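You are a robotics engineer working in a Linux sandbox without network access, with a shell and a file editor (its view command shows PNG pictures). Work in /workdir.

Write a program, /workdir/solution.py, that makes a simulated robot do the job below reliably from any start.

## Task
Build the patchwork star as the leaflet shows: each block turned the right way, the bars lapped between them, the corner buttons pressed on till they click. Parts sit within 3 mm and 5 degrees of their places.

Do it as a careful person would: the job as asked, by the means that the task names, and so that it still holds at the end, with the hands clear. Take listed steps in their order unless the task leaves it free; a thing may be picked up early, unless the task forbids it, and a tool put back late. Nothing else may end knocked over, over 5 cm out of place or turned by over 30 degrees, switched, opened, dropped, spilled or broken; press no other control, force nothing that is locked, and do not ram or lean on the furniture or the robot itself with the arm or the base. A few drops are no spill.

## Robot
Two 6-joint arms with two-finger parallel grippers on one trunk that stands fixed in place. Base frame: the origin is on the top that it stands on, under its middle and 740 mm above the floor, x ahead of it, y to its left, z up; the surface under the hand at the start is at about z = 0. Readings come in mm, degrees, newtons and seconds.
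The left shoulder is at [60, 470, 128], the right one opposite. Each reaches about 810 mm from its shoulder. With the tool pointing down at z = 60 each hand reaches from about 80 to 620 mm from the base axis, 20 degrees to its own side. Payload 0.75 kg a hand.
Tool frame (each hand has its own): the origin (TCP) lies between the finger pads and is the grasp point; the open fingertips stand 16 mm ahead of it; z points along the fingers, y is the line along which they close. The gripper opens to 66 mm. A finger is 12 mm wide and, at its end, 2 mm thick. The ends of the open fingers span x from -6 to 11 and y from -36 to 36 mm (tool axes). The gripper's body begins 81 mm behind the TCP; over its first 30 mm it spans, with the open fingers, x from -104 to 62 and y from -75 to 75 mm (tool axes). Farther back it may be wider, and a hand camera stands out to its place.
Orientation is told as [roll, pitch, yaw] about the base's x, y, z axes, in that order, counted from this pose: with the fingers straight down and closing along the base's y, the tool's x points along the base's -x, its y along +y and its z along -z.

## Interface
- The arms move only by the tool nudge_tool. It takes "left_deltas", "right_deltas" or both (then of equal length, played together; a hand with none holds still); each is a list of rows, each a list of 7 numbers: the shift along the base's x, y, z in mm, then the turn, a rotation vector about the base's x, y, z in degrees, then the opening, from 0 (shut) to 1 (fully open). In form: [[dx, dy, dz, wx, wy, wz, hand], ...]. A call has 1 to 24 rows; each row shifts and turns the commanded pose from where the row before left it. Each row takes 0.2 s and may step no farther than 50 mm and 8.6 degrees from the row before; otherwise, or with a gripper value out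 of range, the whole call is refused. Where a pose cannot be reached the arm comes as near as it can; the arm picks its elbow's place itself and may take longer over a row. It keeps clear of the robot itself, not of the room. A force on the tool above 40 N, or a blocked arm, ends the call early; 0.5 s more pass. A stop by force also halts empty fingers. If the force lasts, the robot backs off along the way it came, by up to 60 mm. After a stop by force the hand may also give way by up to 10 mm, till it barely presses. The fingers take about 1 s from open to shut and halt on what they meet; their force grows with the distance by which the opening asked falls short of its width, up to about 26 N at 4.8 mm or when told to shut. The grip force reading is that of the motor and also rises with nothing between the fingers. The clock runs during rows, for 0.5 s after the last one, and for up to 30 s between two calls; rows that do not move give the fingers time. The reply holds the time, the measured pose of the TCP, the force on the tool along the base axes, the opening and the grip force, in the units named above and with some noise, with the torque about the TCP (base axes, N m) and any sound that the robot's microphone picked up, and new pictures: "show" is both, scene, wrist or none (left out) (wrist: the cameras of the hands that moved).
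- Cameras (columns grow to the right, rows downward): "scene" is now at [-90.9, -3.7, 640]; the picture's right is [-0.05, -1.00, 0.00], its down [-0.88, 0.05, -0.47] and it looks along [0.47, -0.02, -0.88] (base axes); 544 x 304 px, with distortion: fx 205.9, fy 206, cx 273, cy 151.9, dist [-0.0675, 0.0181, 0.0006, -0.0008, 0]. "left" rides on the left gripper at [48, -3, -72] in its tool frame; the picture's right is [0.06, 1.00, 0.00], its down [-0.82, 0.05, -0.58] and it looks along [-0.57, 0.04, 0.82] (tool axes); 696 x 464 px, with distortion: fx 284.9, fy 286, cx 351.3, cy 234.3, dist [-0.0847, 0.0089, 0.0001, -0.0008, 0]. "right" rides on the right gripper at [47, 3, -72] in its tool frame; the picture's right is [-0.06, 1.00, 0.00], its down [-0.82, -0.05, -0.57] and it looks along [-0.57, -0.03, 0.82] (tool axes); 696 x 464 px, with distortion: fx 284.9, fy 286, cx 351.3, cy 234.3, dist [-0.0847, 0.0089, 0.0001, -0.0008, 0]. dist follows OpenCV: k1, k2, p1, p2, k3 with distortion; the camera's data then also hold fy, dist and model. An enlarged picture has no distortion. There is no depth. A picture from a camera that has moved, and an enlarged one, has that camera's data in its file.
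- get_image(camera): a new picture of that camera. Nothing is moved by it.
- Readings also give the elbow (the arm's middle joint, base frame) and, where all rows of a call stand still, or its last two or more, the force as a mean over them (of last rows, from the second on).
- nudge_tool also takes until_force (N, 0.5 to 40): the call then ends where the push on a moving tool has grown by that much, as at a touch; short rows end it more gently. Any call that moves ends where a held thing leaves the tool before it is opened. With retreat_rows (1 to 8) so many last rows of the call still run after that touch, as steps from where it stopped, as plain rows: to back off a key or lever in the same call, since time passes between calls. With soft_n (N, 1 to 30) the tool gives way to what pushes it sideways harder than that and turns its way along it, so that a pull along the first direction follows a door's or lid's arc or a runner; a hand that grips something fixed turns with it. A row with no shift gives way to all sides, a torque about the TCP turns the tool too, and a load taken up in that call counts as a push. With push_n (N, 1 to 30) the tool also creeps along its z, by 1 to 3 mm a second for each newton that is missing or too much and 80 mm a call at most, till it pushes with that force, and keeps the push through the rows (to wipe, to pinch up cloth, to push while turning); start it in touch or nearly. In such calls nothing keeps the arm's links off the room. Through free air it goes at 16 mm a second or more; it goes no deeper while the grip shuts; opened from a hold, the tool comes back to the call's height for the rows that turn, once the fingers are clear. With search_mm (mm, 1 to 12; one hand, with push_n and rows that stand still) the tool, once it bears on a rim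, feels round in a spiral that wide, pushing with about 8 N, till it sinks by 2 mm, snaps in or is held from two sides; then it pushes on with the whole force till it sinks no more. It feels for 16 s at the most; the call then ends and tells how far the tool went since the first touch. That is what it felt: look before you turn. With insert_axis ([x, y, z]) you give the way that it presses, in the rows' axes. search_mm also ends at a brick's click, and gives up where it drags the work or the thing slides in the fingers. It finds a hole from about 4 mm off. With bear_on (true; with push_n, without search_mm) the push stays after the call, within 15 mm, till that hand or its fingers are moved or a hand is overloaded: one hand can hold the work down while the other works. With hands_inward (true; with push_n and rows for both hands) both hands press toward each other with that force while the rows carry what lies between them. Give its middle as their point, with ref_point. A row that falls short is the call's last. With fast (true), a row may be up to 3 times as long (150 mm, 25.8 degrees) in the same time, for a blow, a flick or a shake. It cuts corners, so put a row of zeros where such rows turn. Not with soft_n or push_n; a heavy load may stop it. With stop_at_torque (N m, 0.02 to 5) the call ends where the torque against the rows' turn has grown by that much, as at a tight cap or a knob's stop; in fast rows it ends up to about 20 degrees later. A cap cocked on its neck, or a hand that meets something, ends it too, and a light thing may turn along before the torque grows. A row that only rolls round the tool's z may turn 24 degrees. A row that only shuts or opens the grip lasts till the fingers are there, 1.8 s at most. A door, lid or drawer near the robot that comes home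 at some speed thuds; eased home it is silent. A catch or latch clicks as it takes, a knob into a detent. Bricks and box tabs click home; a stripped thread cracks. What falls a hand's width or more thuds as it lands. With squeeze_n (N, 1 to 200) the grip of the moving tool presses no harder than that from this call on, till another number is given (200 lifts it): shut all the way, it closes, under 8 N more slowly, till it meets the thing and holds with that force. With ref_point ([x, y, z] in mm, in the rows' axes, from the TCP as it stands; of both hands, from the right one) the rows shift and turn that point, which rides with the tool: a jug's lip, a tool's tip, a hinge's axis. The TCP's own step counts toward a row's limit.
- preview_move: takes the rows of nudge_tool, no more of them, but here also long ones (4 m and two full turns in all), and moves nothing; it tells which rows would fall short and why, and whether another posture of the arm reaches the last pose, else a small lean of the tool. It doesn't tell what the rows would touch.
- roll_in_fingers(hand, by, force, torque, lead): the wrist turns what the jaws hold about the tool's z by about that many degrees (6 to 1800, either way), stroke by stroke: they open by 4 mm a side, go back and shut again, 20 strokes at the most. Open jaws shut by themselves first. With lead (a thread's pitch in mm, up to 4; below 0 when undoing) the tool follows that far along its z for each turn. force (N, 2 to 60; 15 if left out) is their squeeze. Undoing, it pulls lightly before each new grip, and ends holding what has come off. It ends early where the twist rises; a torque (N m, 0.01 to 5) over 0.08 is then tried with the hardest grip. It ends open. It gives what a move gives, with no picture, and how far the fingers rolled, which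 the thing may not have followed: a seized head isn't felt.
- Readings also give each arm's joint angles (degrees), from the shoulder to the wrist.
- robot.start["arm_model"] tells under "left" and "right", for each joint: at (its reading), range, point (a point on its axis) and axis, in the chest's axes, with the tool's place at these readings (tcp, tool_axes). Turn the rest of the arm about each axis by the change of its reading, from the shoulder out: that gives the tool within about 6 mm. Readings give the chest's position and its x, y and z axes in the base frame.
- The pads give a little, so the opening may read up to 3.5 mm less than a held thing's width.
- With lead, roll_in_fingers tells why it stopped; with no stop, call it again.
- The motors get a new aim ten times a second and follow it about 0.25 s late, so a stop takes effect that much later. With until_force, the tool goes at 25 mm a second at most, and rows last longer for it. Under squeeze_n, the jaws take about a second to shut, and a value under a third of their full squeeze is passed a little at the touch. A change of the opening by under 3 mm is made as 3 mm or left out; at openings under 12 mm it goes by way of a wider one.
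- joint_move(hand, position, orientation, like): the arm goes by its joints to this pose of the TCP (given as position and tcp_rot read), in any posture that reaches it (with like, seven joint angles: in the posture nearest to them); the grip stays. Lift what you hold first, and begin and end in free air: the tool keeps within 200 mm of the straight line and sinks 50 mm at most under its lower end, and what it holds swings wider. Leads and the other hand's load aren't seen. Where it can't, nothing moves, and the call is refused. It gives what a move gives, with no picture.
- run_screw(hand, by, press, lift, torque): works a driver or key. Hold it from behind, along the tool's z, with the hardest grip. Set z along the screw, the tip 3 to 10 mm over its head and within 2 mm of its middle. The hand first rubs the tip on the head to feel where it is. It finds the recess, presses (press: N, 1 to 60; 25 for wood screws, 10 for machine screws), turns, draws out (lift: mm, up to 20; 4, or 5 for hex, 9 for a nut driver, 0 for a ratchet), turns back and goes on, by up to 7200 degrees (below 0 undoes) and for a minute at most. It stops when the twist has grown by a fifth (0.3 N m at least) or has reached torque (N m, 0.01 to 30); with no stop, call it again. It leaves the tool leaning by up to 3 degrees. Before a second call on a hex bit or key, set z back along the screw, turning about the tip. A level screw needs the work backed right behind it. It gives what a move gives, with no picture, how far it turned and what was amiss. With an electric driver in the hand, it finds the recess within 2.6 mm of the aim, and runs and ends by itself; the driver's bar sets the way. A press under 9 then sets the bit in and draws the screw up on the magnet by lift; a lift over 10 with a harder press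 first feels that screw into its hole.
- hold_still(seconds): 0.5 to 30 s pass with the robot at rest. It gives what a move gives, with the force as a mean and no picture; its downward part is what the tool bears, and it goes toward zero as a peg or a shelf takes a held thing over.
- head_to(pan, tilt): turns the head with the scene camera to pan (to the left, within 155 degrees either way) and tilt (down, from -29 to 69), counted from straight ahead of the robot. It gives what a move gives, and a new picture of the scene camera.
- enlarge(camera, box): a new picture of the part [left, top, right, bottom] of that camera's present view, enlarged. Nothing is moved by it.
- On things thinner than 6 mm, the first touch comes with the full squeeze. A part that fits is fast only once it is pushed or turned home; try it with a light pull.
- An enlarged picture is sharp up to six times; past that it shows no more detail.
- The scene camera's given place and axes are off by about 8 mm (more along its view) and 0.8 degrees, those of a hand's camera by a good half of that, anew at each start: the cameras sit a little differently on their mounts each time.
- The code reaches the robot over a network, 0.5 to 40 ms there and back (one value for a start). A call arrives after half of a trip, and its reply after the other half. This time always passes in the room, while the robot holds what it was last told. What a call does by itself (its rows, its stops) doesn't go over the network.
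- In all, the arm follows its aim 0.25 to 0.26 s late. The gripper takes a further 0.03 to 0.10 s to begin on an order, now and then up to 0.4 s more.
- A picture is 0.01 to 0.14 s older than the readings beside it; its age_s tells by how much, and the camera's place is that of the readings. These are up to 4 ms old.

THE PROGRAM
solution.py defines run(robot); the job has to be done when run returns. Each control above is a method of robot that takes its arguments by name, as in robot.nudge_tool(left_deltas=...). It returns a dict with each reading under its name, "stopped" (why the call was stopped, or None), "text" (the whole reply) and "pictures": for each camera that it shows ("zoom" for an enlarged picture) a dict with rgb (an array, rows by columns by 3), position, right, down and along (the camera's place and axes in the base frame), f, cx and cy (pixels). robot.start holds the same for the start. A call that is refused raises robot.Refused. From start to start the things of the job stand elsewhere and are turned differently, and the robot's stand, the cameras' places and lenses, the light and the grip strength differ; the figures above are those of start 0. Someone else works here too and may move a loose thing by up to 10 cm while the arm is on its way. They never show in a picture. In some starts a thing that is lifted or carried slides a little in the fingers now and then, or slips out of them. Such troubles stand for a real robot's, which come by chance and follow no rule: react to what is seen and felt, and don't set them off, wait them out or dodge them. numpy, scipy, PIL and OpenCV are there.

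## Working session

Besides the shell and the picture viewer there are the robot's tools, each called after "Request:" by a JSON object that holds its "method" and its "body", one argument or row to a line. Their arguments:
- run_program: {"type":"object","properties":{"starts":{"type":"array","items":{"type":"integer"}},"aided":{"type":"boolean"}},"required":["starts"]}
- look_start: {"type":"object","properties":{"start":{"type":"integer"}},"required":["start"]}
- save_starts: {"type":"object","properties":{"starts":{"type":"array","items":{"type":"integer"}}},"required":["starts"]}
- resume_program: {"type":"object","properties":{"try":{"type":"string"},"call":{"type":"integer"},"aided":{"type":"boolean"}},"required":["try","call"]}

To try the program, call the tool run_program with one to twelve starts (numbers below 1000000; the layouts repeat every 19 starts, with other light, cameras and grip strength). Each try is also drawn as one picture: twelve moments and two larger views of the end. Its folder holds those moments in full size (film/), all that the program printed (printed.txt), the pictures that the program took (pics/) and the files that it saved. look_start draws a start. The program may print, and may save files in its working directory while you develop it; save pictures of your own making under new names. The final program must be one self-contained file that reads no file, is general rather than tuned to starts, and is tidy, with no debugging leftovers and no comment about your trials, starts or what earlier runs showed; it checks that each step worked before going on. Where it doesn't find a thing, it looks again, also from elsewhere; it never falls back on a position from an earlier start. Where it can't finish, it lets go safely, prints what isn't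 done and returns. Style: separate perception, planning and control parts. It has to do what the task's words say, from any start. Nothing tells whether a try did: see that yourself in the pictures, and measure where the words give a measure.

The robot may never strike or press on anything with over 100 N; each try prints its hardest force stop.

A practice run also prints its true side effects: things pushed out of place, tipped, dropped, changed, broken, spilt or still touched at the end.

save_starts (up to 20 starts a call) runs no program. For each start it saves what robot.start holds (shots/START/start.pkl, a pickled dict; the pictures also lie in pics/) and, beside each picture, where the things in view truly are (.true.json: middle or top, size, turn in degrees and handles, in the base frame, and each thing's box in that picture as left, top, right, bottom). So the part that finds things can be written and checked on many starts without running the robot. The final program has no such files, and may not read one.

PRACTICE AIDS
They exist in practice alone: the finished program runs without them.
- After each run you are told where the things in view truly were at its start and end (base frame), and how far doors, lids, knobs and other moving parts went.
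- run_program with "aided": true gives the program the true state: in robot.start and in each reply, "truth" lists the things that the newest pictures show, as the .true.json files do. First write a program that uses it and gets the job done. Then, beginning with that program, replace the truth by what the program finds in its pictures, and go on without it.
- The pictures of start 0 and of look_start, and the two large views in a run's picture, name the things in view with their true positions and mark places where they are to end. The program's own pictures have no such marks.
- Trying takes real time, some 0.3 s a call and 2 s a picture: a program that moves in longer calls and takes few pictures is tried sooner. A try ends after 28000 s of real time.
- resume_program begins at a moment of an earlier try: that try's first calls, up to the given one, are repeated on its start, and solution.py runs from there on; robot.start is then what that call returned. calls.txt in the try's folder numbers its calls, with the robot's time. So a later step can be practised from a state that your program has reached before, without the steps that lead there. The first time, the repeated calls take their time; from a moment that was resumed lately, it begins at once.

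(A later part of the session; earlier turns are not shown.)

```bash
cd /workdir && ls && wc -l src/*.py && cat dev/final.sh && cat src/90_job.py
```

```text
dev
pics
runs
shots
solution.py
src
src_013
src_014
src_015
src_016
src_023
src_024
start0
tmp
    14 src/00_head.py
   208 src/10_geom.py
   310 src/20_models.py
   188 src/30_vision.py
   246 src/35_find.py
   151 src/36_stray.py
    80 src/37_track.py
    55 src/40_calibrate.py
   376 src/50_plan.py
   184 src/60_arm.py
   210 src/70_workshop.py
   283 src/80_handle.py
   157 src/90_job.py
  2462 total
#!/bin/bash
# final build: the sources without the development lines
cd /workdir && cat src/*.py | grep -v '#DBG' > solution.py && python3 -c "import ast;ast.parse(open('solution.py').read())" && wc -l solution.py && grep -nE 'dbg|keep\(|snapshot|REC|TRIED|stage\(' solution.py; awk 'length>120' solution.py | wc -l

# ======================================================================================
# The job
# ======================================================================================


class Job:
    """Fills the slots step by step; after a setback it takes stock, clears up and plans anew."""

    PATIENCE = 12

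    def __init__(self, robot):
        self.workshop = Workshop(robot)
        self.world, self.planner = self.workshop.world, self.workshop.planner
        self.troubles = (Setback, robot.Refused, ValueError)
        self.calibrated, self.inspected, self.visited = False, False, []

    def build(self):
        idle = 0
        while idle < self.PATIENCE:
            left = len(self.world.open_slots())
            try:
                if self.work():
                    return
            except self.troubles as trouble:
                dbg('SETBACK', trouble); isinstance(trouble, Setback) or print(traceback.format_exc()[-600:])  #DBG
                print(f"Setback: {trouble}.")
            idle = 0 if len(self.world.open_slots()) < left else idle + 1

    def work(self):
        """Takes stock and works on from there; tells whether the star is finished."""
        self.free_hands()
        if not self.calibrated:
            self.workshop.calibrate()
            self.workshop.take_inventory()
            self.calibrated = True
        if not self.world.open_slots() and self.inspect():
            return True
        self.workshop.survey()
        dbg('SURVEY', len(self.world.parts), len(self.world.open_slots()))  #DBG
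        while self.world.open_slots() and not self.world.strays() and self.make_move():
            self.planner.failures.clear()
        if self.world.strays():
            self.clear_up(self.world.strays()[0])
        return False

    def make_move(self):
        """Brings one part to its slot or toward it; where none can be had, shifts what may be in the way instead."""
        snapshot(self.workshop)  #DBG
        slots, parts, busy = self.world.next_slots(), self.world.next_parts(), self.workshop.busy
        if not parts:
            raise Setback(f"no {slots[0].kind.name} is to be found")
        move = self.planner.next_move(parts, slots, busy and busy.hand)
        if move is None:
            self.shift(parts[0])
            return False
        dbg('MOVE', move.hand, move.part.kind.name, move.part.place[:2, 3], move.slot and move.slot.local[:2, 3], 'lean', round(180 - tilt_of(move.grip)), 'reach', round(np.linalg.norm((move.goal[:3, 3] - self.planner.kinematics[move.hand].shoulder)[:2])))  #DBG
        self.planner.failures.append(move.manner)
        stage(self, move)  #DBG
        if move.slot:
            Fitter(self.workshop, move).fill()
        else:
            handler = Handler(self.workshop, move)
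            handler.take()
            handler.set_down()
        return True

    def clear_up(self, stray):
        """Presses a fallen part home if it has dropped into its slot, else picks it up."""
        snapshot(self.workshop)  #DBG
        for slot in self.world.next_slots():
            dropped_in = slot not in self.visited and lies_in(stray, slot, self.world.board)
            move = dropped_in and self.planner.visit(stray, slot)
            if move:
                dbg('VISIT', move.hand, stray.kind.name)  #DBG
                self.visited.append(slot)
                Fitter(self.workshop, move).approve()
                return
        self.shift(stray)

    def shift(self, part):
        """Stands a part on the open table; where the fingers can't get at it, one of its neighbours."""
        def gap(other):
            return clearance(carry(other.place, other.kind.shape.points), [(part.kind.shape, part.place)], 50)

        neighbours = sorted((other for other in self.world.parts if other is not part and gap(other) < 50), key=gap)
        move = next(filter(None, map(self.planner.rescue, [part] + neighbours)), None)
        if move is None:
            part.doubted = True
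            raise Setback(f"the {part.kind.name} can't be gripped")
        dbg('RESCUE', move.hand, move.part.kind.name, move.part.middle, 'cost', move.cost, 'room', move.room, 'pad', carry(move.grip, PAD_POINT), 'dir', move.grip[:3, 2])  #DBG
        self.planner.failures.append(move.manner)
        Handler(self.workshop, move).take()
        self.put_down(self.workshop.arms[move.hand])

    def put_down(self, arm):
        """Stands what a hand holds on the open table; a bar that it can't stand upright changes hands first."""
        kind, grip = arm.cargo.kind, inverse(arm.cargo.place)
        if kind.family == "bar" and grip[2, 2] > -0.5:
            move = self.planner.handover(arm.hand, arm.cargo)
            if move:
                dbg('HANDOVER', move.hand, move.part.middle, round(yaw_of(move.part.place)), 'cost', move.cost, 'pad', carry(move.grip, PAD_POINT))  #DBG
                self.planner.failures.append(move.manner)
                Handler(self.workshop, move).take_over()
                return self.put_down(self.workshop.arms[move.hand])
        view, lot = self.workshop.glance(), self.workshop.random
        spots = [spot for spot in self.planner.free_spots(arm.cargo) if view.bare(kind, spot) and lot.random() < 0.7]
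        move = self.planner.putting_down(arm.hand, arm.cargo, spots)
        dbg('PUT', len(spots), move and (move.goal[:3, 3], round(tilt_of(move.goal)), move.cost))  #DBG
        return Handler(self.workshop, move).set_down(insist=True) if move else arm.abandon()

    def free_hands(self):
        """Draws the hands clear of the table's things, and puts down what one of them still holds."""
        arms = [arm for arm in self.workshop.arms.values() if arm.away and self.calibrated]
        for arm in sorted(arms, key=lambda each: each.holding):
            if arm.holding and not any(other.holding for other in arms if other is not arm):
                self.workshop.make_room(arm)
                arm.rise_to(CARRY_HEIGHT)
                self.put_down(arm)
            else:
                arm.release()

    def inspect(self):
        """A last look at the whole star; a slot that does not show its part's colours is opened once more."""
        self.workshop.rest()
        view = self.workshop.glance()
        snapshot(self.workshop)  #DBG
        wrong = [slot for slot in self.world.slots if not self.inspected and not shows_colours(view, self.world, slot)]
        self.inspected = True
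        for slot in wrong:
            slot.filled = False
        return not wrong

    def leave(self):
        """Lets go safely, parks the hands and tells what is left to do."""
        try:
            for arm in self.workshop.arms.values():
                if arm.holding:
                    arm.abandon()
                elif arm.away:
                    arm.release()
            self.workshop.rest()
        except self.troubles as trouble:
            print(f"The hands are not parked: {trouble}.")
        left = [slot.kind.name for slot in self.world.open_slots()]
        print(f"Not in place: {', '.join(left)}." if left else "The star is finished.")


def run(robot):
    robot = Rec(robot)  #DBG
    job = Job(robot)
    restore(job)  #DBG
    try:
        job.build()
    finally:
        job.leave()
        robot.save()  #DBG
```

```bash
cd /workdir && cat src/80_handle.py
```

```text
# ======================================================================================
# Control: taking, setting down and fitting in
# ======================================================================================


class Handler:
    """Takes the part of a planned move, from where it lies or from the other hand, and sets it down."""

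    def __init__(self, workshop, move):
        self.workshop, self.world, self.move = workshop, workshop.world, move
        self.arm, self.other = workshop.arms[move.hand], workshop.arms[other_hand(move.hand)]
        self.kind = move.part.kind

    @property
    def place(self):
        return self.arm.tool @ self.arm.cargo.place

    def see_part(self, guess, reaches, tolerance):
        """Measures where the part to be taken lies for this hand."""
        view, place, stray = self.workshop.view(self.arm), guess, self.move.part.stray
        others = self.world.bodies(without=self.move.part) + [(HAND, self.other.tool)]
        spread = (5, 5, 4, 1, 1, 1) if stray else (8, 8, 5, 0.3, 0.3, 5)
        for reach in reaches:
            fit = fit_part(view.picture, self.kind, place, others, reach, spread)
            place = fit.place
        keep('hover', hand=self.arm.hand, kind=self.kind.name, cam=view.picture.place, tool=self.arm.tool, place=place, board=self.world.board, filled=[x.filled for x in self.world.slots])  #DBG
        dbg('hover', round(fit.quality, 2), round(view.likeness(self.kind, place), 2), pose_twist(inverse(guess) @ place))  #DBG
        shift = np.linalg.norm(place[:2, 3] - guess[:2, 3])
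        if fit.quality < (0.55 if self.kind is BUTTON else 0.68) or shift > tolerance:
            raise Setback(f"the {self.kind.name} is not where it was")
        if stray:
            return place
        if not turned_right(view, self.kind, place) or not right_way_up([view.picture], self.kind, place):
            raise Setback(f"the {self.kind.name} does not lie as it seemed to")
        return level_pose(*place[:3, 3], yaw_of(guess if self.kind is BUTTON else place))

    def see_held(self, pictures, others=(), fresh=False):
        """Measures how the part sits in the fingers."""
        if not self.arm.holding:
            raise Setback(f"the {self.kind.name} has slipped out")
        fit = track_held(pictures, self.kind, self.place, self.arm.tool, others, fresh)
        dbg('  held', round(fit.quality, 2), pose_twist(inverse(self.place) @ fit.place))  #DBG
        if fit.quality > 0.5:
            self.arm.cargo.place = inverse(self.arm.tool) @ fit.place
        return fit.quality > 0.5

    def grasp(self, place):
        """Comes down on the part, with two looks on the way, and closes the fingers on it."""
        arm, grip = self.arm, self.move.grip
        width = grip_width(self.kind, grip)
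        arm.opening = min(1.0, (width + self.move.room) / FULL_GAP)
        self.workshop.swing(arm, backed_off(place @ grip, CARRY_HEIGHT))
        place = self.see_part(place, (12, 6) if self.move.part.stray else (24, 8), 16)
        outline = carry(inverse(pad_frame(place @ grip)) @ place, self.kind.shape.points)
        arm.settle(backed_off(place @ grip, outline[abs(outline[:, 0]) < 30, 2].max() + 17), 2.5)
        place = self.see_part(place, (8,), 6)
        arm.move(backed_off(place @ grip, 1), 0.3)
        arm.settle(place @ grip, 1.5, 2)
        dbg('at part', pose_twist(inverse(place @ grip) @ arm.tool), arm.force)  #DBG
        held = inverse(arm.tool) @ place
        arm.open_to(0)
        dbg('gripped', arm.gap, arm.force)  #DBG
        if abs(arm.gap - width + 1) > 3:
            arm.open_to(width + self.move.room)
            raise Setback(f"the fingers did not close on the {self.kind.name}")
        arm.cargo = Part(self.kind, held)

    def take(self):
        self.workshop.make_room(self.arm)
        self.move.part.doubted = True
        self.grasp(self.move.part.place)
        self.world.parts.remove(self.move.part)
        self.arm.rise_to(CARRY_HEIGHT)
        self.see_held([self.arm.picture()], fresh=True)

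    def take_over(self):
        """Has the other hand hold out the bar, and takes it from there."""
        giver = self.other
        self.workshop.go(giver, self.move.part.place @ inverse(giver.cargo.place))
        giver.relax()
        self.grasp(giver.tool @ giver.cargo.place)
        giver.release()
        self.workshop.make_room(self.arm)
        self.see_held([self.arm.picture()], fresh=True)

    def set_down(self, insist=False):
        """Stands the part at the goal; unless told to insist, keeps hold of it where something else lies there."""
        def over_goal(height):
            return shifted(self.move.goal, height * UP) @ inverse(self.arm.cargo.place)

        self.workshop.go(self.arm, over_goal(CARRY_HEIGHT))
        self.see_held([self.arm.picture()])
        self.arm.move(over_goal(8))
        self.arm.move(over_goal(-2), 0.15, touching=True)
        height = self.place[2, 3] - self.move.goal[2, 3]
        dbg('down', pose_twist(inverse(self.move.goal) @ self.place), self.arm.force)  #DBG
        if height > 5 and not insist:
            raise Setback(f"something lies where the {self.kind.name} was to be put down")
        self.world.parts.append(settled(Part(self.kind, shifted(self.place, -height * UP))))
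        self.arm.release()


class Fitter(Handler):
    """Brings the part of a planned move into its slot, and makes sure that it sits there."""

    TRIMS = ((0, 0), (0, 0), (1.5, 0), (-1.5, 0), (0, 1), (0, -1), (3, 0), (-3, 0))
    LIGHT_PUSH, FIRM_PUSH, HARD_PUSH = 8.0, 18.0, 30.0

    def __init__(self, workshop, move):
        super().__init__(workshop, move)
        self.slot, self.clicks = move.slot, self.arm.clicks
        self.board, self.seat_on_board = self.world.board, inverse(self.world.board) @ move.goal

    @property
    def seat(self):
        return self.board @ self.seat_on_board

    @property
    def error(self):
        return misplacement(self.kind, self.place, self.seat)

    @property
    def ends(self):
        return end_heights(self.kind, self.place, self.seat)

    @property
    def clicked(self):
        return self.arm.clicks > self.clicks

    def over_seat(self, height, aside=(0, 0)):
        grip = inverse(self.arm.cargo.place) if self.arm.cargo else self.move.grip
        return self.seat @ level_pose(*aside, height) @ grip

    def built(self):
        return [(shape, self.board @ local) for shape, local in self.world.assembly()]

    def fill(self):
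        self.take()
        self.workshop.go(self.arm, self.over_seat(CARRY_HEIGHT - self.seat[2, 3]))
        self.fit_in()
        self.make_sure(by_sight=True)

    def approve(self):
        """Makes sure of a part that has dropped into its slot."""
        self.workshop.go(self.arm, self.over_seat(CARRY_HEIGHT - self.seat[2, 3]))
        self.make_sure(by_sight=False)
        self.world.parts.remove(self.move.part)

    def see_board(self, pushing=False, with_head=True):
        """Measures where the board stands for this hand; returns its picture and, for a dark bar, one of the head."""
        picture, part = self.arm.picture(pushing), [(self.kind.shape, self.place if self.arm.cargo else self.seat)]
        fit = track_board(picture, self.world, part)
        dbg('  board', round(fit.quality, 2), len(fit.points), pose_twist(inverse(self.world.board) @ fit.place))  #DBG
        if fit.quality < 0.6:
            raise Setback("the board is not where it was")
        self.world.board, self.board = levelled(fit.place), fit.place
        if self.kind is DARK and with_head:
            from_head = self.workshop.close_up(carry(self.seat, lattice((-135, 135), (-45, 45), (0, 70))))
            fit = refine([from_head], self.world.assembly(), self.board, HEAD_SPREAD, part, (20, 6))
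            from_head.place = self.board @ inverse(fit.place) @ from_head.place
            keep('head', cam=from_head.place, outline=self.arm.outline())  #DBG
            dbg('  head', round(fit.quality, 2))  #DBG
            if fit.quality > 0.6:
                return [picture, from_head]
        return [picture]

    def look(self, pushing=False, with_head=True):
        """Measures the seat and the held part together."""
        k = len(REC[0].log)  #DBG
        pictures = self.see_board(pushing, with_head)
        if not self.see_held(pictures, self.built()):
            raise Setback(f"the {self.kind.name} sits badly in the fingers")
        keep('look', k=k, hand=self.arm.hand, kind=self.kind.name, cam=pictures[0].place, tool=self.arm.tool, place=self.place, board=self.board, seat=self.seat, filled=[x.filled for x in self.world.slots])  #DBG
        dbg('look', self.error, self.arm.force)  #DBG

    def fit_in(self):
        """Lines the part up over its seat and sinks it; where it catches, draws it out and aims a little aside."""
        arm, top = self.arm, self.slot.catches[0]
        by_fixed_bar = self.kind.family == "block" and self.slot.local[1, 3] > PITCH / 2
        aside = self.seat_on_board[:2, :2].T @ (0, -3 * by_fixed_bar)
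        self.look(with_head=False)
        arm.settle(self.over_seat(max(top, BAR_HEIGHT * by_fixed_bar) + 15, aside), 2)
        for trim in self.TRIMS:
            arm.move(self.over_seat(top + 9, aside))
            self.look()
            for height in (top + 5.5, top + 2):
                arm.move(self.over_seat(height, trim))
            dbg('ready', self.error, arm.force)  #DBG
            if arm.force[2] > self.LIGHT_PUSH and self.ends[1] > top + 5:
                raise Setback(f"something is in the way of the {self.kind.name}")
            if all(self.sink_past(catch, trim) for catch in self.slot.catches) and self.sink_home():
                dbg('RESULT', self.kind.name, self.slot.local[:2, 3], 'tries', self.TRIMS.index(trim) + 1)  #DBG
                arm.release()
                return
            self.draw_out(top + 15)
        raise Setback(f"the {self.kind.name} does not go in")

    def sink_past(self, catch, trim):
        """Lowers the part a little below the height of a catch; tells whether it slid past."""
        for depth in (3, 5, 7, 9):
            if self.ends.mean() < catch - 2.2 or self.arm.force[2] > self.LIGHT_PUSH:
                break
            self.arm.move(self.over_seat(catch - depth, trim), 0.07, touching=True)
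            dbg('tap', self.error, self.arm.force)  #DBG
        if self.kind.family == "bar":
            self.look(pushing=True)
        low, high = self.ends
        return low + high < 2 * (catch - 1.8) and high - low < 3.5

    def sink_home(self):
        """Lowers the part down its guides till the fingers can go no lower; a button counts only with its click."""
        end = HANDLING[self.kind.family].short_of_seat
        for goal in (end, end - 2):
            if self.error[2] > end + 0.8 and self.arm.force[2] < self.LIGHT_PUSH:
                self.arm.move(self.over_seat(goal, self.error[:2] / 2), 0.1, touching=True)
                dbg('sink', self.error, self.arm.force)  #DBG
        if self.kind is BUTTON:
            self.bear_down(self.FIRM_PUSH)
        return self.kind is not BUTTON or self.clicked

    def draw_out(self, height):
        """Lifts the part off its guides, gently where they are pins; a bar is kept level, or it would wedge."""
        for _ in range(8 * (self.kind.family != "block")):
            low, high = self.ends
            if low > self.slot.catches[0]:
                break
            if self.arm.force[2] < -self.LIGHT_PUSH:
                self.arm.release()
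                raise Setback(f"the {self.kind.name} is stuck")
            self.arm.move(self.over_seat(max(high + 3, low + 7), self.error[:2]), 0.15, touching=True)
            self.look()
        self.arm.move(self.over_seat(height, self.error[:2]), 0.25)

    def bear_down(self, push):
        """Pushes down, giving way to the side, till a click, till the push is reached or a held part slides off."""
        arm = self.arm
        for _ in range(20):
            slid_off = arm.cargo and (self.error[2] < -6 or np.linalg.norm(self.error[:2]) > 5)
            if self.clicked or arm.force[2] > push or slid_off:
                break
            sideways = np.linalg.norm(arm.force[:2])
            arm.nudge((*(0.5 * arm.force[:2] * max(0.0, 1 - 4 / (sideways + 1e-9))), -2, 0, 0, 0))
            dbg('bear', self.error if arm.cargo else arm.tool[:3, 3], arm.force, 'CLICK' * self.clicked)  #DBG

    def make_sure(self, by_sight):
        """Looks at the part in its slot, and presses it home unless it is plainly there or has clicked."""
        k = len(REC[0].log)  #DBG
        pictures = self.see_board()
        fit = track_seated(pictures, self.kind, self.seat, self.built())
        keep('check', k=k, hand=self.arm.hand, kind=self.kind.name, cam=pictures[0].place, tool=self.arm.tool, place=fit.place, board=self.board, seat=self.seat, filled=[x.filled for x in self.world.slots])  #DBG
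        dbg('CHECK', round(fit.quality, 2), pose_twist(inverse(self.seat) @ fit.place))  #DBG
        x, y, height, turn = misplacement(self.kind, fit.place, self.seat)
        if self.kind is BUTTON and self.clicked:
            self.slot.filled = True
        elif fit.quality > 0.5 and np.hypot(x, y) < 2.5 and abs(turn) < 3:
            plain = by_sight and self.kind is not BUTTON and height < 2
            self.slot.filled = plain or self.press_home() or self.press_home()
        if not self.slot.filled:
            raise Setback(f"the {self.kind.name} does not sit in its place")

    def press_home(self):
        """Presses on the part's top, a bar's toward both ends; tells whether it was felt to sit down."""
        heights = [self.press(along) for along in ((-PITCH, PITCH) if self.kind.family == "bar" else [0])]
        return self.clicked or max(np.abs(heights)) < (2 if self.kind is BUTTON else 3.2)

    def press(self, along):
        """Presses with the shut fingertips; returns how far over its height in the finished star they met the part."""
        arm, turn = self.arm, self.arm.tool[:3, :3]
        spot = carry(self.seat, (along, 0, self.kind.height))
        tool = pose(spot - turn @ FINGERTIP, turn)
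        arm.open_to(0)
        arm.settle(shifted(tool, 22 * UP), 2)
        arm.move(shifted(tool, 9 * UP), 0.2, touching=True)
        if arm.force[2] < self.LIGHT_PUSH:
            arm.move(shifted(tool, 2 * UP), 0.1, touching=True)
        self.bear_down(self.HARD_PUSH if self.kind is BUTTON else 1.5 * self.LIGHT_PUSH)
        self.see_board(pushing=True, with_head=False)
        height = carry(inverse(self.seat) @ arm.tool, FINGERTIP)[2] - self.kind.height
        dbg('press', height, arm.force, 'CLICK' * self.clicked)  #DBG
        arm.relax()
        arm.rise_to(CARRY_HEIGHT + 10)
        return height
```

```bash
cd /workdir && cat src/00_head.py src/50_plan.py
```

```text
"""Builds the patchwork star: nine blocks, three light bars, four dark bars and four buttons.

Parts of this file: geometry, models of the parts, perception, planning, control, and the job itself.
Lengths are in mm and angles in degrees; poses are 4 x 4 matrices.
"""
import functools
import itertools
from dataclasses import dataclass, field

import cv2
import numpy as np
from scipy.optimize import least_squares
from scipy.spatial.transform import Rotation


# ======================================================================================
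# Planning: grips, relays and ways clear of everything on the table
# ======================================================================================

FULL_GAP = 66.0
TAKING_ROOM, LEAVING_ROOM = 14.0, 7.0
FINGERTIP = np.array([2.5, 0.0, 15.3])
TIP_REACH = 6.3
CARRY_HEIGHT = 72.0


@dataclass(frozen=True)
class Handling:
    """How a family of parts is gripped; short_of_seat is left to go when the fingertips reach its neighbours."""

    tip_height: float
    short_of_seat: float
    yaw_step: int
    lean_costs: tuple


HANDLING = {
    "block": Handling(5.5, 0, 90, ((12, 0), (24, 0), (0, 0.3), (-12, 2))),
    "bar": Handling(15, 5, 180, ((0, 0), (10, 0), (22, 3), (-12, 1))),
    "button": Handling(2.5, 0, 20, ((12, 0), (0, 0.3), (24, 0.3))),
}


def box_points(low, high, step):
    points = lattice(*(np.linspace(a, b, int((b - a) / step) + 2) for a, b in zip(low, high)))
    return points[((points == low) | (points == high)).any(1)]


def finger_points():
    rows = []
    for z in (15.5, 13, 10, 6, 1, -5, -12, -20, -30, -40, -52):
        half, thick = 6.3 + 0.4 * (15.5 - z), np.interp(-z, (-16, 16, 52), (2, 13, 24))
        rows.append(lattice(np.linspace(-half, half, 7) + PAD_POINT[0], (0, thick), [z]))
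    return np.vstack(rows)


FINGER = finger_points()
PALM_BOXES = [((-24, -76, -111), (18, 76, -78)), ((-112, -24, -135), (-30, 24, -94)),
              ((30, -14, -110), (62, 14, -70)), ((-45, -45, -245), (45, 45, -111))]
PALM_PIECES = [box_points(*box, step) for box, step in zip(PALM_BOXES, (20, 16, 16, 30))]
PALM = np.vstack(PALM_PIECES)
HAND = Shape(PALM_BOXES + [slab(2.5, 0, 16, 25, -8, 16), slab(2.5, 0, 26, 34, -32, -8), slab(2.5, 0, 33, 40, -78, -32)],
             step=100)
JOINT_HOUSING = box_points((-40, -40, -40), (40, 40, 40), 100)


def hand_points(gap):
    finger = FINGER + (0, min(gap, FULL_GAP) / 2, 0)
    return np.vstack([finger, finger * (1, -1, 1), PALM])


def swept(points, tools):
    """The points of a hand at each of these poses."""
    return np.vstack([carry(tool, points) for tool in tools])


def grip_pose(kind, yaw, lean):
    """The tool's pose in the frame of the upright part that it holds."""
    slant = np.radians(abs(lean))
    height = HANDLING[kind.family].tip_height + TIP_REACH * (np.cos(slant) + np.sin(slant))
    return tool_pose((0, 0, height), yaw, lean) @ pose(-PAD_POINT)


def grip_width(kind, grip):
    """How wide the part is between the fingers; a bar may also be held by its height or across two edges."""
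    roll = np.radians(30 * round(np.degrees(np.arcsin(min(1.0, abs(grip[2, 1])))) / 30))
    return kind.width * np.cos(roll) + kind.height * np.sin(roll)


def restings(kind, grip):
    """The ways in which a grip can stand a part on the table, as (quarter turns from upright, pose), best first.

    Where the fingertips stand out below the part, it is let go from a few millimetres up.
    """
    axis, ways = np.eye(3)[0] if kind.family == "bar" else unit(grip[:3, 1] * (1, 1, 0)), []
    for quarters in (0, 1, -1, 2):
        turned = pose(matrix=rotation(90 * quarters * axis))
        resting = shifted(turned, -np.r_[carry(turned, kind.middle)[:2], carry(turned, kind.shape.points)[:, 2].min()])
        fingers, palm = (carry(resting @ grip, points)[:, 2].min() for points in (FINGER, PALM))
        if fingers > -7 and palm > 8:
            ways.append((abs(quarters), shifted(resting, max(0, -1.5 - fingers) * UP)))
    return ways


@functools.cache
def rescue_grips(kind):
    """Grips from all sides for a part that may lie any way up, each with a cost for the turns that it leaves to do."""
    if kind.family == "bar":
        rolls = (0, 90, -90, 180, 60, -60, 120, -120)
        options = itertools.product(rolls, (0, -18, 18, -57, 57, -75, 75), (7, 3), (0, 180), (0, 12, -12))
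    else:
        depth, yaws = 3.5 if kind is BUTTON else 6, range(0, 360, HANDLING[kind.family].yaw_step)
        options = itertools.product((0, 180), [0], [depth], yaws, range(-90, 91, 10))
    grips = []
    for roll, along, depth, yaw, lean in options:
        pads = (along, 0, (kind.width if roll % 180 else kind.height) / 2 - depth)
        grip = pose(kind.middle, rotation((roll, 0, 0))) @ tool_pose(pads, yaw, lean) @ pose(-PAD_POINT)
        if kind.family == "bar":
            quarters = [3 if roll % 90 else abs(roll) / 90]
        else:
            quarters = [way[0] for way in restings(kind, grip)]
        if quarters:
            grips.append((grip, 20 * quarters[0] + abs(along) / 40 + abs(lean - 10) / 40 + 8 / depth))
    return grips


def at_carry_height(tool, place):
    """The tool's pose straight over a part at this place, high enough to clear all that is built."""
    return shifted(tool, (CARRY_HEIGHT - place[2, 3]) * UP)


def backed_off(tool, distance):
    """The tool's pose drawn back along its pads, as nearly upward as they allow."""
    return shifted(tool, distance * pad_frame(tool)[:3, 2])


def rest_pose(hand):
    return tool_pose((280, 470 if hand == "left" else -470, 260), 0, 0)


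def other_hand(hand):
    return HANDS[1 - HANDS.index(hand)]


def joint_route(first, last, fractions):
    return [first + fraction * (last - first) for fraction in fractions]


@dataclass
class Move:
    """One hand takes a part with a grip, opened by so much room, and brings it to a goal: a slot or a spot."""

    hand: str
    part: Part
    grip: np.ndarray
    cost: float
    goal: np.ndarray = None
    slot: Slot = None
    room: float = TAKING_ROOM

    @property
    def manner(self):
        return self.hand, self.part.kind, round(tilt_of(self.grip))


def cheapest(moves):
    return min(moves, key=lambda move: move.cost, default=None)


class Planner:
    RELAY_COST, FAILURE_COST, COSTLY = 1.5, 2.5, 10.0

    def __init__(self, world, kinematics):
        self.world, self.kinematics = world, kinematics
        self.failures = []

    def margin(self, hand, tools):
        return min(self.kinematics[hand].margin(self.kinematics[hand].solve(tool)) for tool in tools)

    def wary(self, move):
        """The same move, made dearer for each time that its like has failed."""
        move.cost += self.FAILURE_COST * self.failures.count(move.manner)
        return move

    def stances(self, hand, kind, place, room, bodies):
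        """The cost of each grip (yaw, lean) with which a hand can come down on an upright part at this place."""
        handling, costs = HANDLING[kind.family], {}
        if np.linalg.norm((place[:3, 3] - self.kinematics[hand].shoulder)[:2]) > 700:
            return costs
        points, bodies = hand_points(kind.width + room), bodies + [ROBOT_FEET]
        for yaw, (lean, lean_cost) in itertools.product(range(0, 360, handling.yaw_step), handling.lean_costs):
            low = place @ grip_pose(kind, yaw, lean)
            tools = (low, at_carry_height(low, place))
            margin = self.margin(hand, tools)
            if margin > 3:
                free = clearance(swept(points, tools), bodies)
                if free > 1.5:
                    costs[yaw, lean] = lean_cost / 2 + 8 / margin + 5 / free
        return costs

    def pairings(self, hand, part, takes, goal, leaves, slot):
        """Moves that join a way to take the part with a way to leave it at the goal."""
        return [self.wary(Move(hand, part, grip_pose(part.kind, yaw, lean), a + b,
                               goal @ level_pose(0, 0, 0, later - yaw), slot))
                for (yaw, lean), a in takes.items() for (later, same), b in leaves.items()
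                if same == lean and (later - yaw) % part.kind.symmetry == 0]

    def takes(self, hand, part):
        return self.stances(hand, part.kind, part.place, TAKING_ROOM, self.world.bodies(without=part))

    def leaves(self, hand, slot, without=None):
        """Grips to fill a slot; the farther out the arm works, the less finely it moves."""
        goal = shifted(self.world.board @ slot.local, HANDLING[slot.kind.family].short_of_seat * UP)
        reach = np.linalg.norm((goal[:3, 3] - self.kinematics[hand].shoulder)[:2])
        costs = self.stances(hand, slot.kind, goal, LEAVING_ROOM, self.world.bodies(without))
        return {grip: cost + reach / 100 + max(0, reach - 590) / 8 for grip, cost in costs.items()}

    def next_move(self, parts, slots, busy_hand):
        """The best move that brings one of the parts to one of the slots, or toward it."""
        takes = {(hand, part): self.takes(hand, part) for hand in HANDS for part in parts}
        leaves = {(hand, slot): self.leaves(hand, slot) for hand in HANDS for slot in slots}
        pairs = [(part, slot) for part in parts for slot in slots if part.kind is slot.kind]
        moves = [move for hand in HANDS for part, slot in pairs for move in
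                 self.pairings(hand, part, takes[hand, part], self.world.board @ slot.local, leaves[hand, slot], slot)]
        if all(move.cost > self.COSTLY for move in moves):
            pairs.sort(key=lambda pair: sum(min([99, *(cost for hand in HANDS for cost in costs[hand, key].values())])
                                            for costs, key in zip((takes, leaves), pair)))
            moves += next(filter(None, (self.relays(part, slot, takes, leaves) for part, slot in pairs)), [])
        return min(moves, key=lambda move: move.cost + (move.hand != busy_hand), default=None)

    def visit(self, part, slot):
        """The move by which a hand would have brought a part to the slot that it lies in."""
        return cheapest(Move(hand, part, grip_pose(slot.kind, *grip), cost, self.world.board @ slot.local, slot)
                        for hand in HANDS for grip, cost in self.leaves(hand, slot, part).items())

    def free_spots(self, part):
        """Poses on the open table in front of the robot at which the part has room all round."""
        bodies = self.world.bodies(without=part) + [ROBOT_FEET]
        yaws = {"block": (0, 45), "bar": range(0, 180, 30), "button": [0]}[part.kind.family]
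        spots = [level_pose(x, y, 0, yaw) for x, y, _ in lattice(np.arange(100, 470, 30), np.arange(-390, 391, 30), [0])
                 for yaw in yaws]
        return [spot for spot in spots if clearance(carry(spot, part.kind.shape.points[::3]), bodies, 24) >= 20]

    def relays(self, part, slot, takes, leaves):
        """Moves to a spot on the table from which some hand can bring the part to the slot."""
        bodies, goal, moves = self.world.bodies(without=part), self.world.board @ slot.local, []
        if not any(takes[hand, part] for hand in HANDS) or not any(leaves[hand, slot] for hand in HANDS):
            return moves
        spots = sorted(self.free_spots(part), key=lambda spot: np.linalg.norm(spot[:2, 3] - (160, 0)))
        quarters = range(0, part.kind.symmetry, 90) if part.kind.family == "block" else [0]
        for spot in (spot @ level_pose(0, 0, 0, yaw) for spot in spots for yaw in quarters):
            there = {hand: self.stances(hand, part.kind, spot, TAKING_ROOM, bodies) for hand in HANDS}
            first = cheapest(move for hand in HANDS
                             for move in self.pairings(hand, part, takes[hand, part], spot, there[hand], None))
            second = cheapest(move for hand in HANDS
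                              for move in self.pairings(hand, part, there[hand], goal, leaves[hand, slot], slot))
            if first and second:
                first.cost += second.cost + self.RELAY_COST
                moves.append(first)
            if len(moves) >= 16:
                break
        return moves

    def rescue(self, part):
        """The best way to take a part however it lies."""
        bodies, moves = self.world.bodies(without=part) + [ROBOT_FEET, TABLE], []
        for (grip, cost), hand in itertools.product(rescue_grips(part.kind), HANDS):
            tool = part.place @ grip
            if tool[2, 2] > -0.55 or abs(tool[2, 1]) > 0.75 or moves and cost > moves[0].cost:
                continue
            tools = [backed_off(tool, distance) for distance in (0, 12, 30, CARRY_HEIGHT)]
            margin = self.margin(hand, (tool, tools[-1], shifted(tool, 50 * UP)))
            for room in (TAKING_ROOM, TAKING_ROOM / 2) if margin > 3 else ():
                points = hand_points(grip_width(part.kind, grip) + room)
                free = clearance(swept(points, tools), bodies)
                if free > 0.5:
                    move = Move(hand, part, grip, cost + 16 / margin + 4 / free + 40 / room, room=room)
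                    moves = [cheapest(moves + [self.wary(move)])]
        return cheapest(moves)

    def handover(self, giver, cargo):
        """The move by which the other hand takes a held bar in mid-air, a quarter turn nearer to upright."""
        taker, held, moves = other_hand(giver), inverse(cargo.place), []
        bodies, points = self.world.bodies() + [ROBOT_FEET], hand_points(FULL_GAP)
        for grip, cost in rescue_grips(cargo.kind):
            square = abs(grip[:3, 2] @ held[:3, 2]) <= 0.3
            if not square or grip[2, 2] > held[2, 2] - 0.6 or abs(grip[0, 3] - held[0, 3]) < 68:
                continue
            up = -grip[:3, 2] - held[:3, 2]
            roll = pose(matrix=rotation((np.degrees(np.arctan2(up[1], up[2])), 0, 0)))
            for x, yaw in itertools.product((240, 290, 340), range(0, 360, 15)):
                place = level_pose(x, 0, 170, yaw) @ roll
                giving, taking = place @ held, place @ grip
                if giving[1, 2] * self.kinematics[giver].shoulder[1] > 0 or abs(giving[1, 2]) < 0.55:
                    continue
                margin = min(self.margin(hand, (tool, backed_off(tool, CARRY_HEIGHT)))
                             for hand, tool in ((giver, giving), (taker, taking)))
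                if margin > 5 and clearance(swept(points, (giving, taking)), bodies, 30) > 25:
                    move = Move(taker, Part(cargo.kind, place, stray=True), grip, cost + 40 / margin, room=24)
                    moves.append(self.wary(move))
        return cheapest(moves)

    def putting_down(self, hand, cargo, spots):
        """A move that stands what a hand holds on one of these spots, as nearly upright as its grip allows."""
        kind, grip, bodies = cargo.kind, inverse(cargo.place), self.world.bodies() + [ROBOT_FEET]
        points = hand_points(grip_width(kind, grip) + TAKING_ROOM)

        def moves(resting, turn):
            for spot in spots:
                goal = spot @ level_pose(0, 0, 0, turn) @ resting
                tools = (goal @ grip, shifted(goal @ grip, CARRY_HEIGHT * UP))
                margin = self.margin(hand, tools)
                if margin > 6 and clearance(swept(points, tools), bodies) > 8:
                    yield Move(hand, cargo, grip, np.linalg.norm(goal[:2, 3] - (200, 0)) / 100 + 20 / margin, goal)

        for quarters, resting in restings(kind, grip):
            turns = range(0, 360, {"block": 90, "bar": 180, "button": 45}[kind.family])
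            best = list(filter(None, (cheapest(moves(resting, turn)) for turn in turns)))
            for move in best if quarters else ():
                sequel = self.rescue(Part(kind, move.goal, stray=True))
                move.cost += sequel.cost if sequel else 100
            if best:
                return cheapest(best)
        return None

    def way(self, hand, first, last, points, route, obstacles):
        """Stations, as joint angles, on a way from first to last on which the hand's points touch nothing."""
        kinematics, bodies = self.kinematics[hand], self.world.bodies() + [ROBOT_FEET, TABLE] + obstacles
        ends = [kinematics.forward(angles) for angles in (first, last)]

        def room(stations):
            steps = [angles for a, b in zip([first] + stations, stations)
                     for angles in route(a, b, np.linspace(0.04, 0.96, 24))]
            if min(map(kinematics.margin, steps)) < -4:
                return -np.inf
            return clearance(swept(points, map(kinematics.forward, steps)), bodies, 14)

        detours = [[]]
        for ahead, up in ((-50, 20), (-100, 30), (0, 50), (-160, 40), (60, 30), (130, 30), (-50, 110), (200, 30)):
            near_first, near_last = (kinematics.solve(shifted(tool, (ahead, 0, up))) for tool in ends)
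            detours += [vias for vias in ([near_last], [near_first], [near_first, near_last])
                        if all(kinematics.margin(via) > 0 for via in vias)]
        best, most = [], -np.inf
        for vias in detours:
            found = room(vias + [last])
            if found > most + 1:
                best, most = vias, found
            if most >= 13:
                break
        return best + [last] if most > min(0, clearance(carry(ends[0], points), bodies) - 1) else None

    def outlooks(self, hand, mount, target, distances, lowest):
        """Joint angles at which the hand's camera has the target ahead of its fingers, and the hand is clear of all."""
        kinematics, options = self.kinematics[hand], []
        points, bodies = hand_points(FULL_GAP), self.world.bodies() + [ROBOT_FEET]
        for yaw, lean, roll, distance in itertools.product(range(-180, 180, 30), (0, 20, 40), (-25, 0, 25), distances):
            turn = rotation((0, 0, yaw)) @ rotation((roll, 0, 0)) @ rotation((0, lean, 0)) @ FINGERS_DOWN
            tool = pose(target - turn @ carry(mount, distance * np.array([0, -0.29, 0.96])), turn)
            angles, placed = kinematics.solve(tool), carry(tool, points)
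            if (kinematics.margin(angles) > 8 and abs(angles[5]) < 150 and placed[:, 2].min() > lowest
                    and clearance(placed, bodies, 50) > 45):
                options.append(angles)
        return options

    def viewpoints(self, hand, mount, count=7):
        """Joint angles, as unlike each other as can be, from which the hand's camera sees the board."""
        options = self.outlooks(hand, mount, self.world.board[:3, 3], (210, 290), 95)
        weighted = np.array(options) * (1, 1, 1, 1, 1, 0.4)
        chosen = [np.argmin(np.linalg.norm(weighted - weighted.mean(0), axis=1))]
        while len(chosen) < count:
            distances = [np.linalg.norm(weighted - weighted[index], axis=1) for index in chosen]
            chosen.append(np.argmax(np.min(distances, axis=0)))
        return [options[chosen[0]]] + sorted((options[index] for index in chosen[1:]), key=lambda angles: angles[5])

    def lookouts(self, hand, mount, target, eye, random):
        """Two poses of the tool for a close look at the target, from other sides than an eye; they vary each time."""
        outlooks = self.outlooks(hand, mount, target, (190, 240), 115)
        tools = [self.kinematics[hand].forward(angles) for angles in outlooks]
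        if not tools:
            return []
        sights = np.array([(tool @ mount)[:3, 3] - target for tool in tools])
        distances = np.linalg.norm(sights, axis=1)
        sights /= distances[:, None]
        merit = 0.5 * sights[:, 2] - distances / 500 + random.uniform(0, 0.15, len(tools))
        novelty, chosen = np.minimum(np.linalg.norm(sights - unit(eye - target), axis=1), 0.7), []
        for _ in range(2):
            best = np.argmax(merit + novelty)
            novelty = np.minimum(novelty, np.linalg.norm(sights - sights[best], axis=1))
            chosen.append(tools[best])
        return chosen
```

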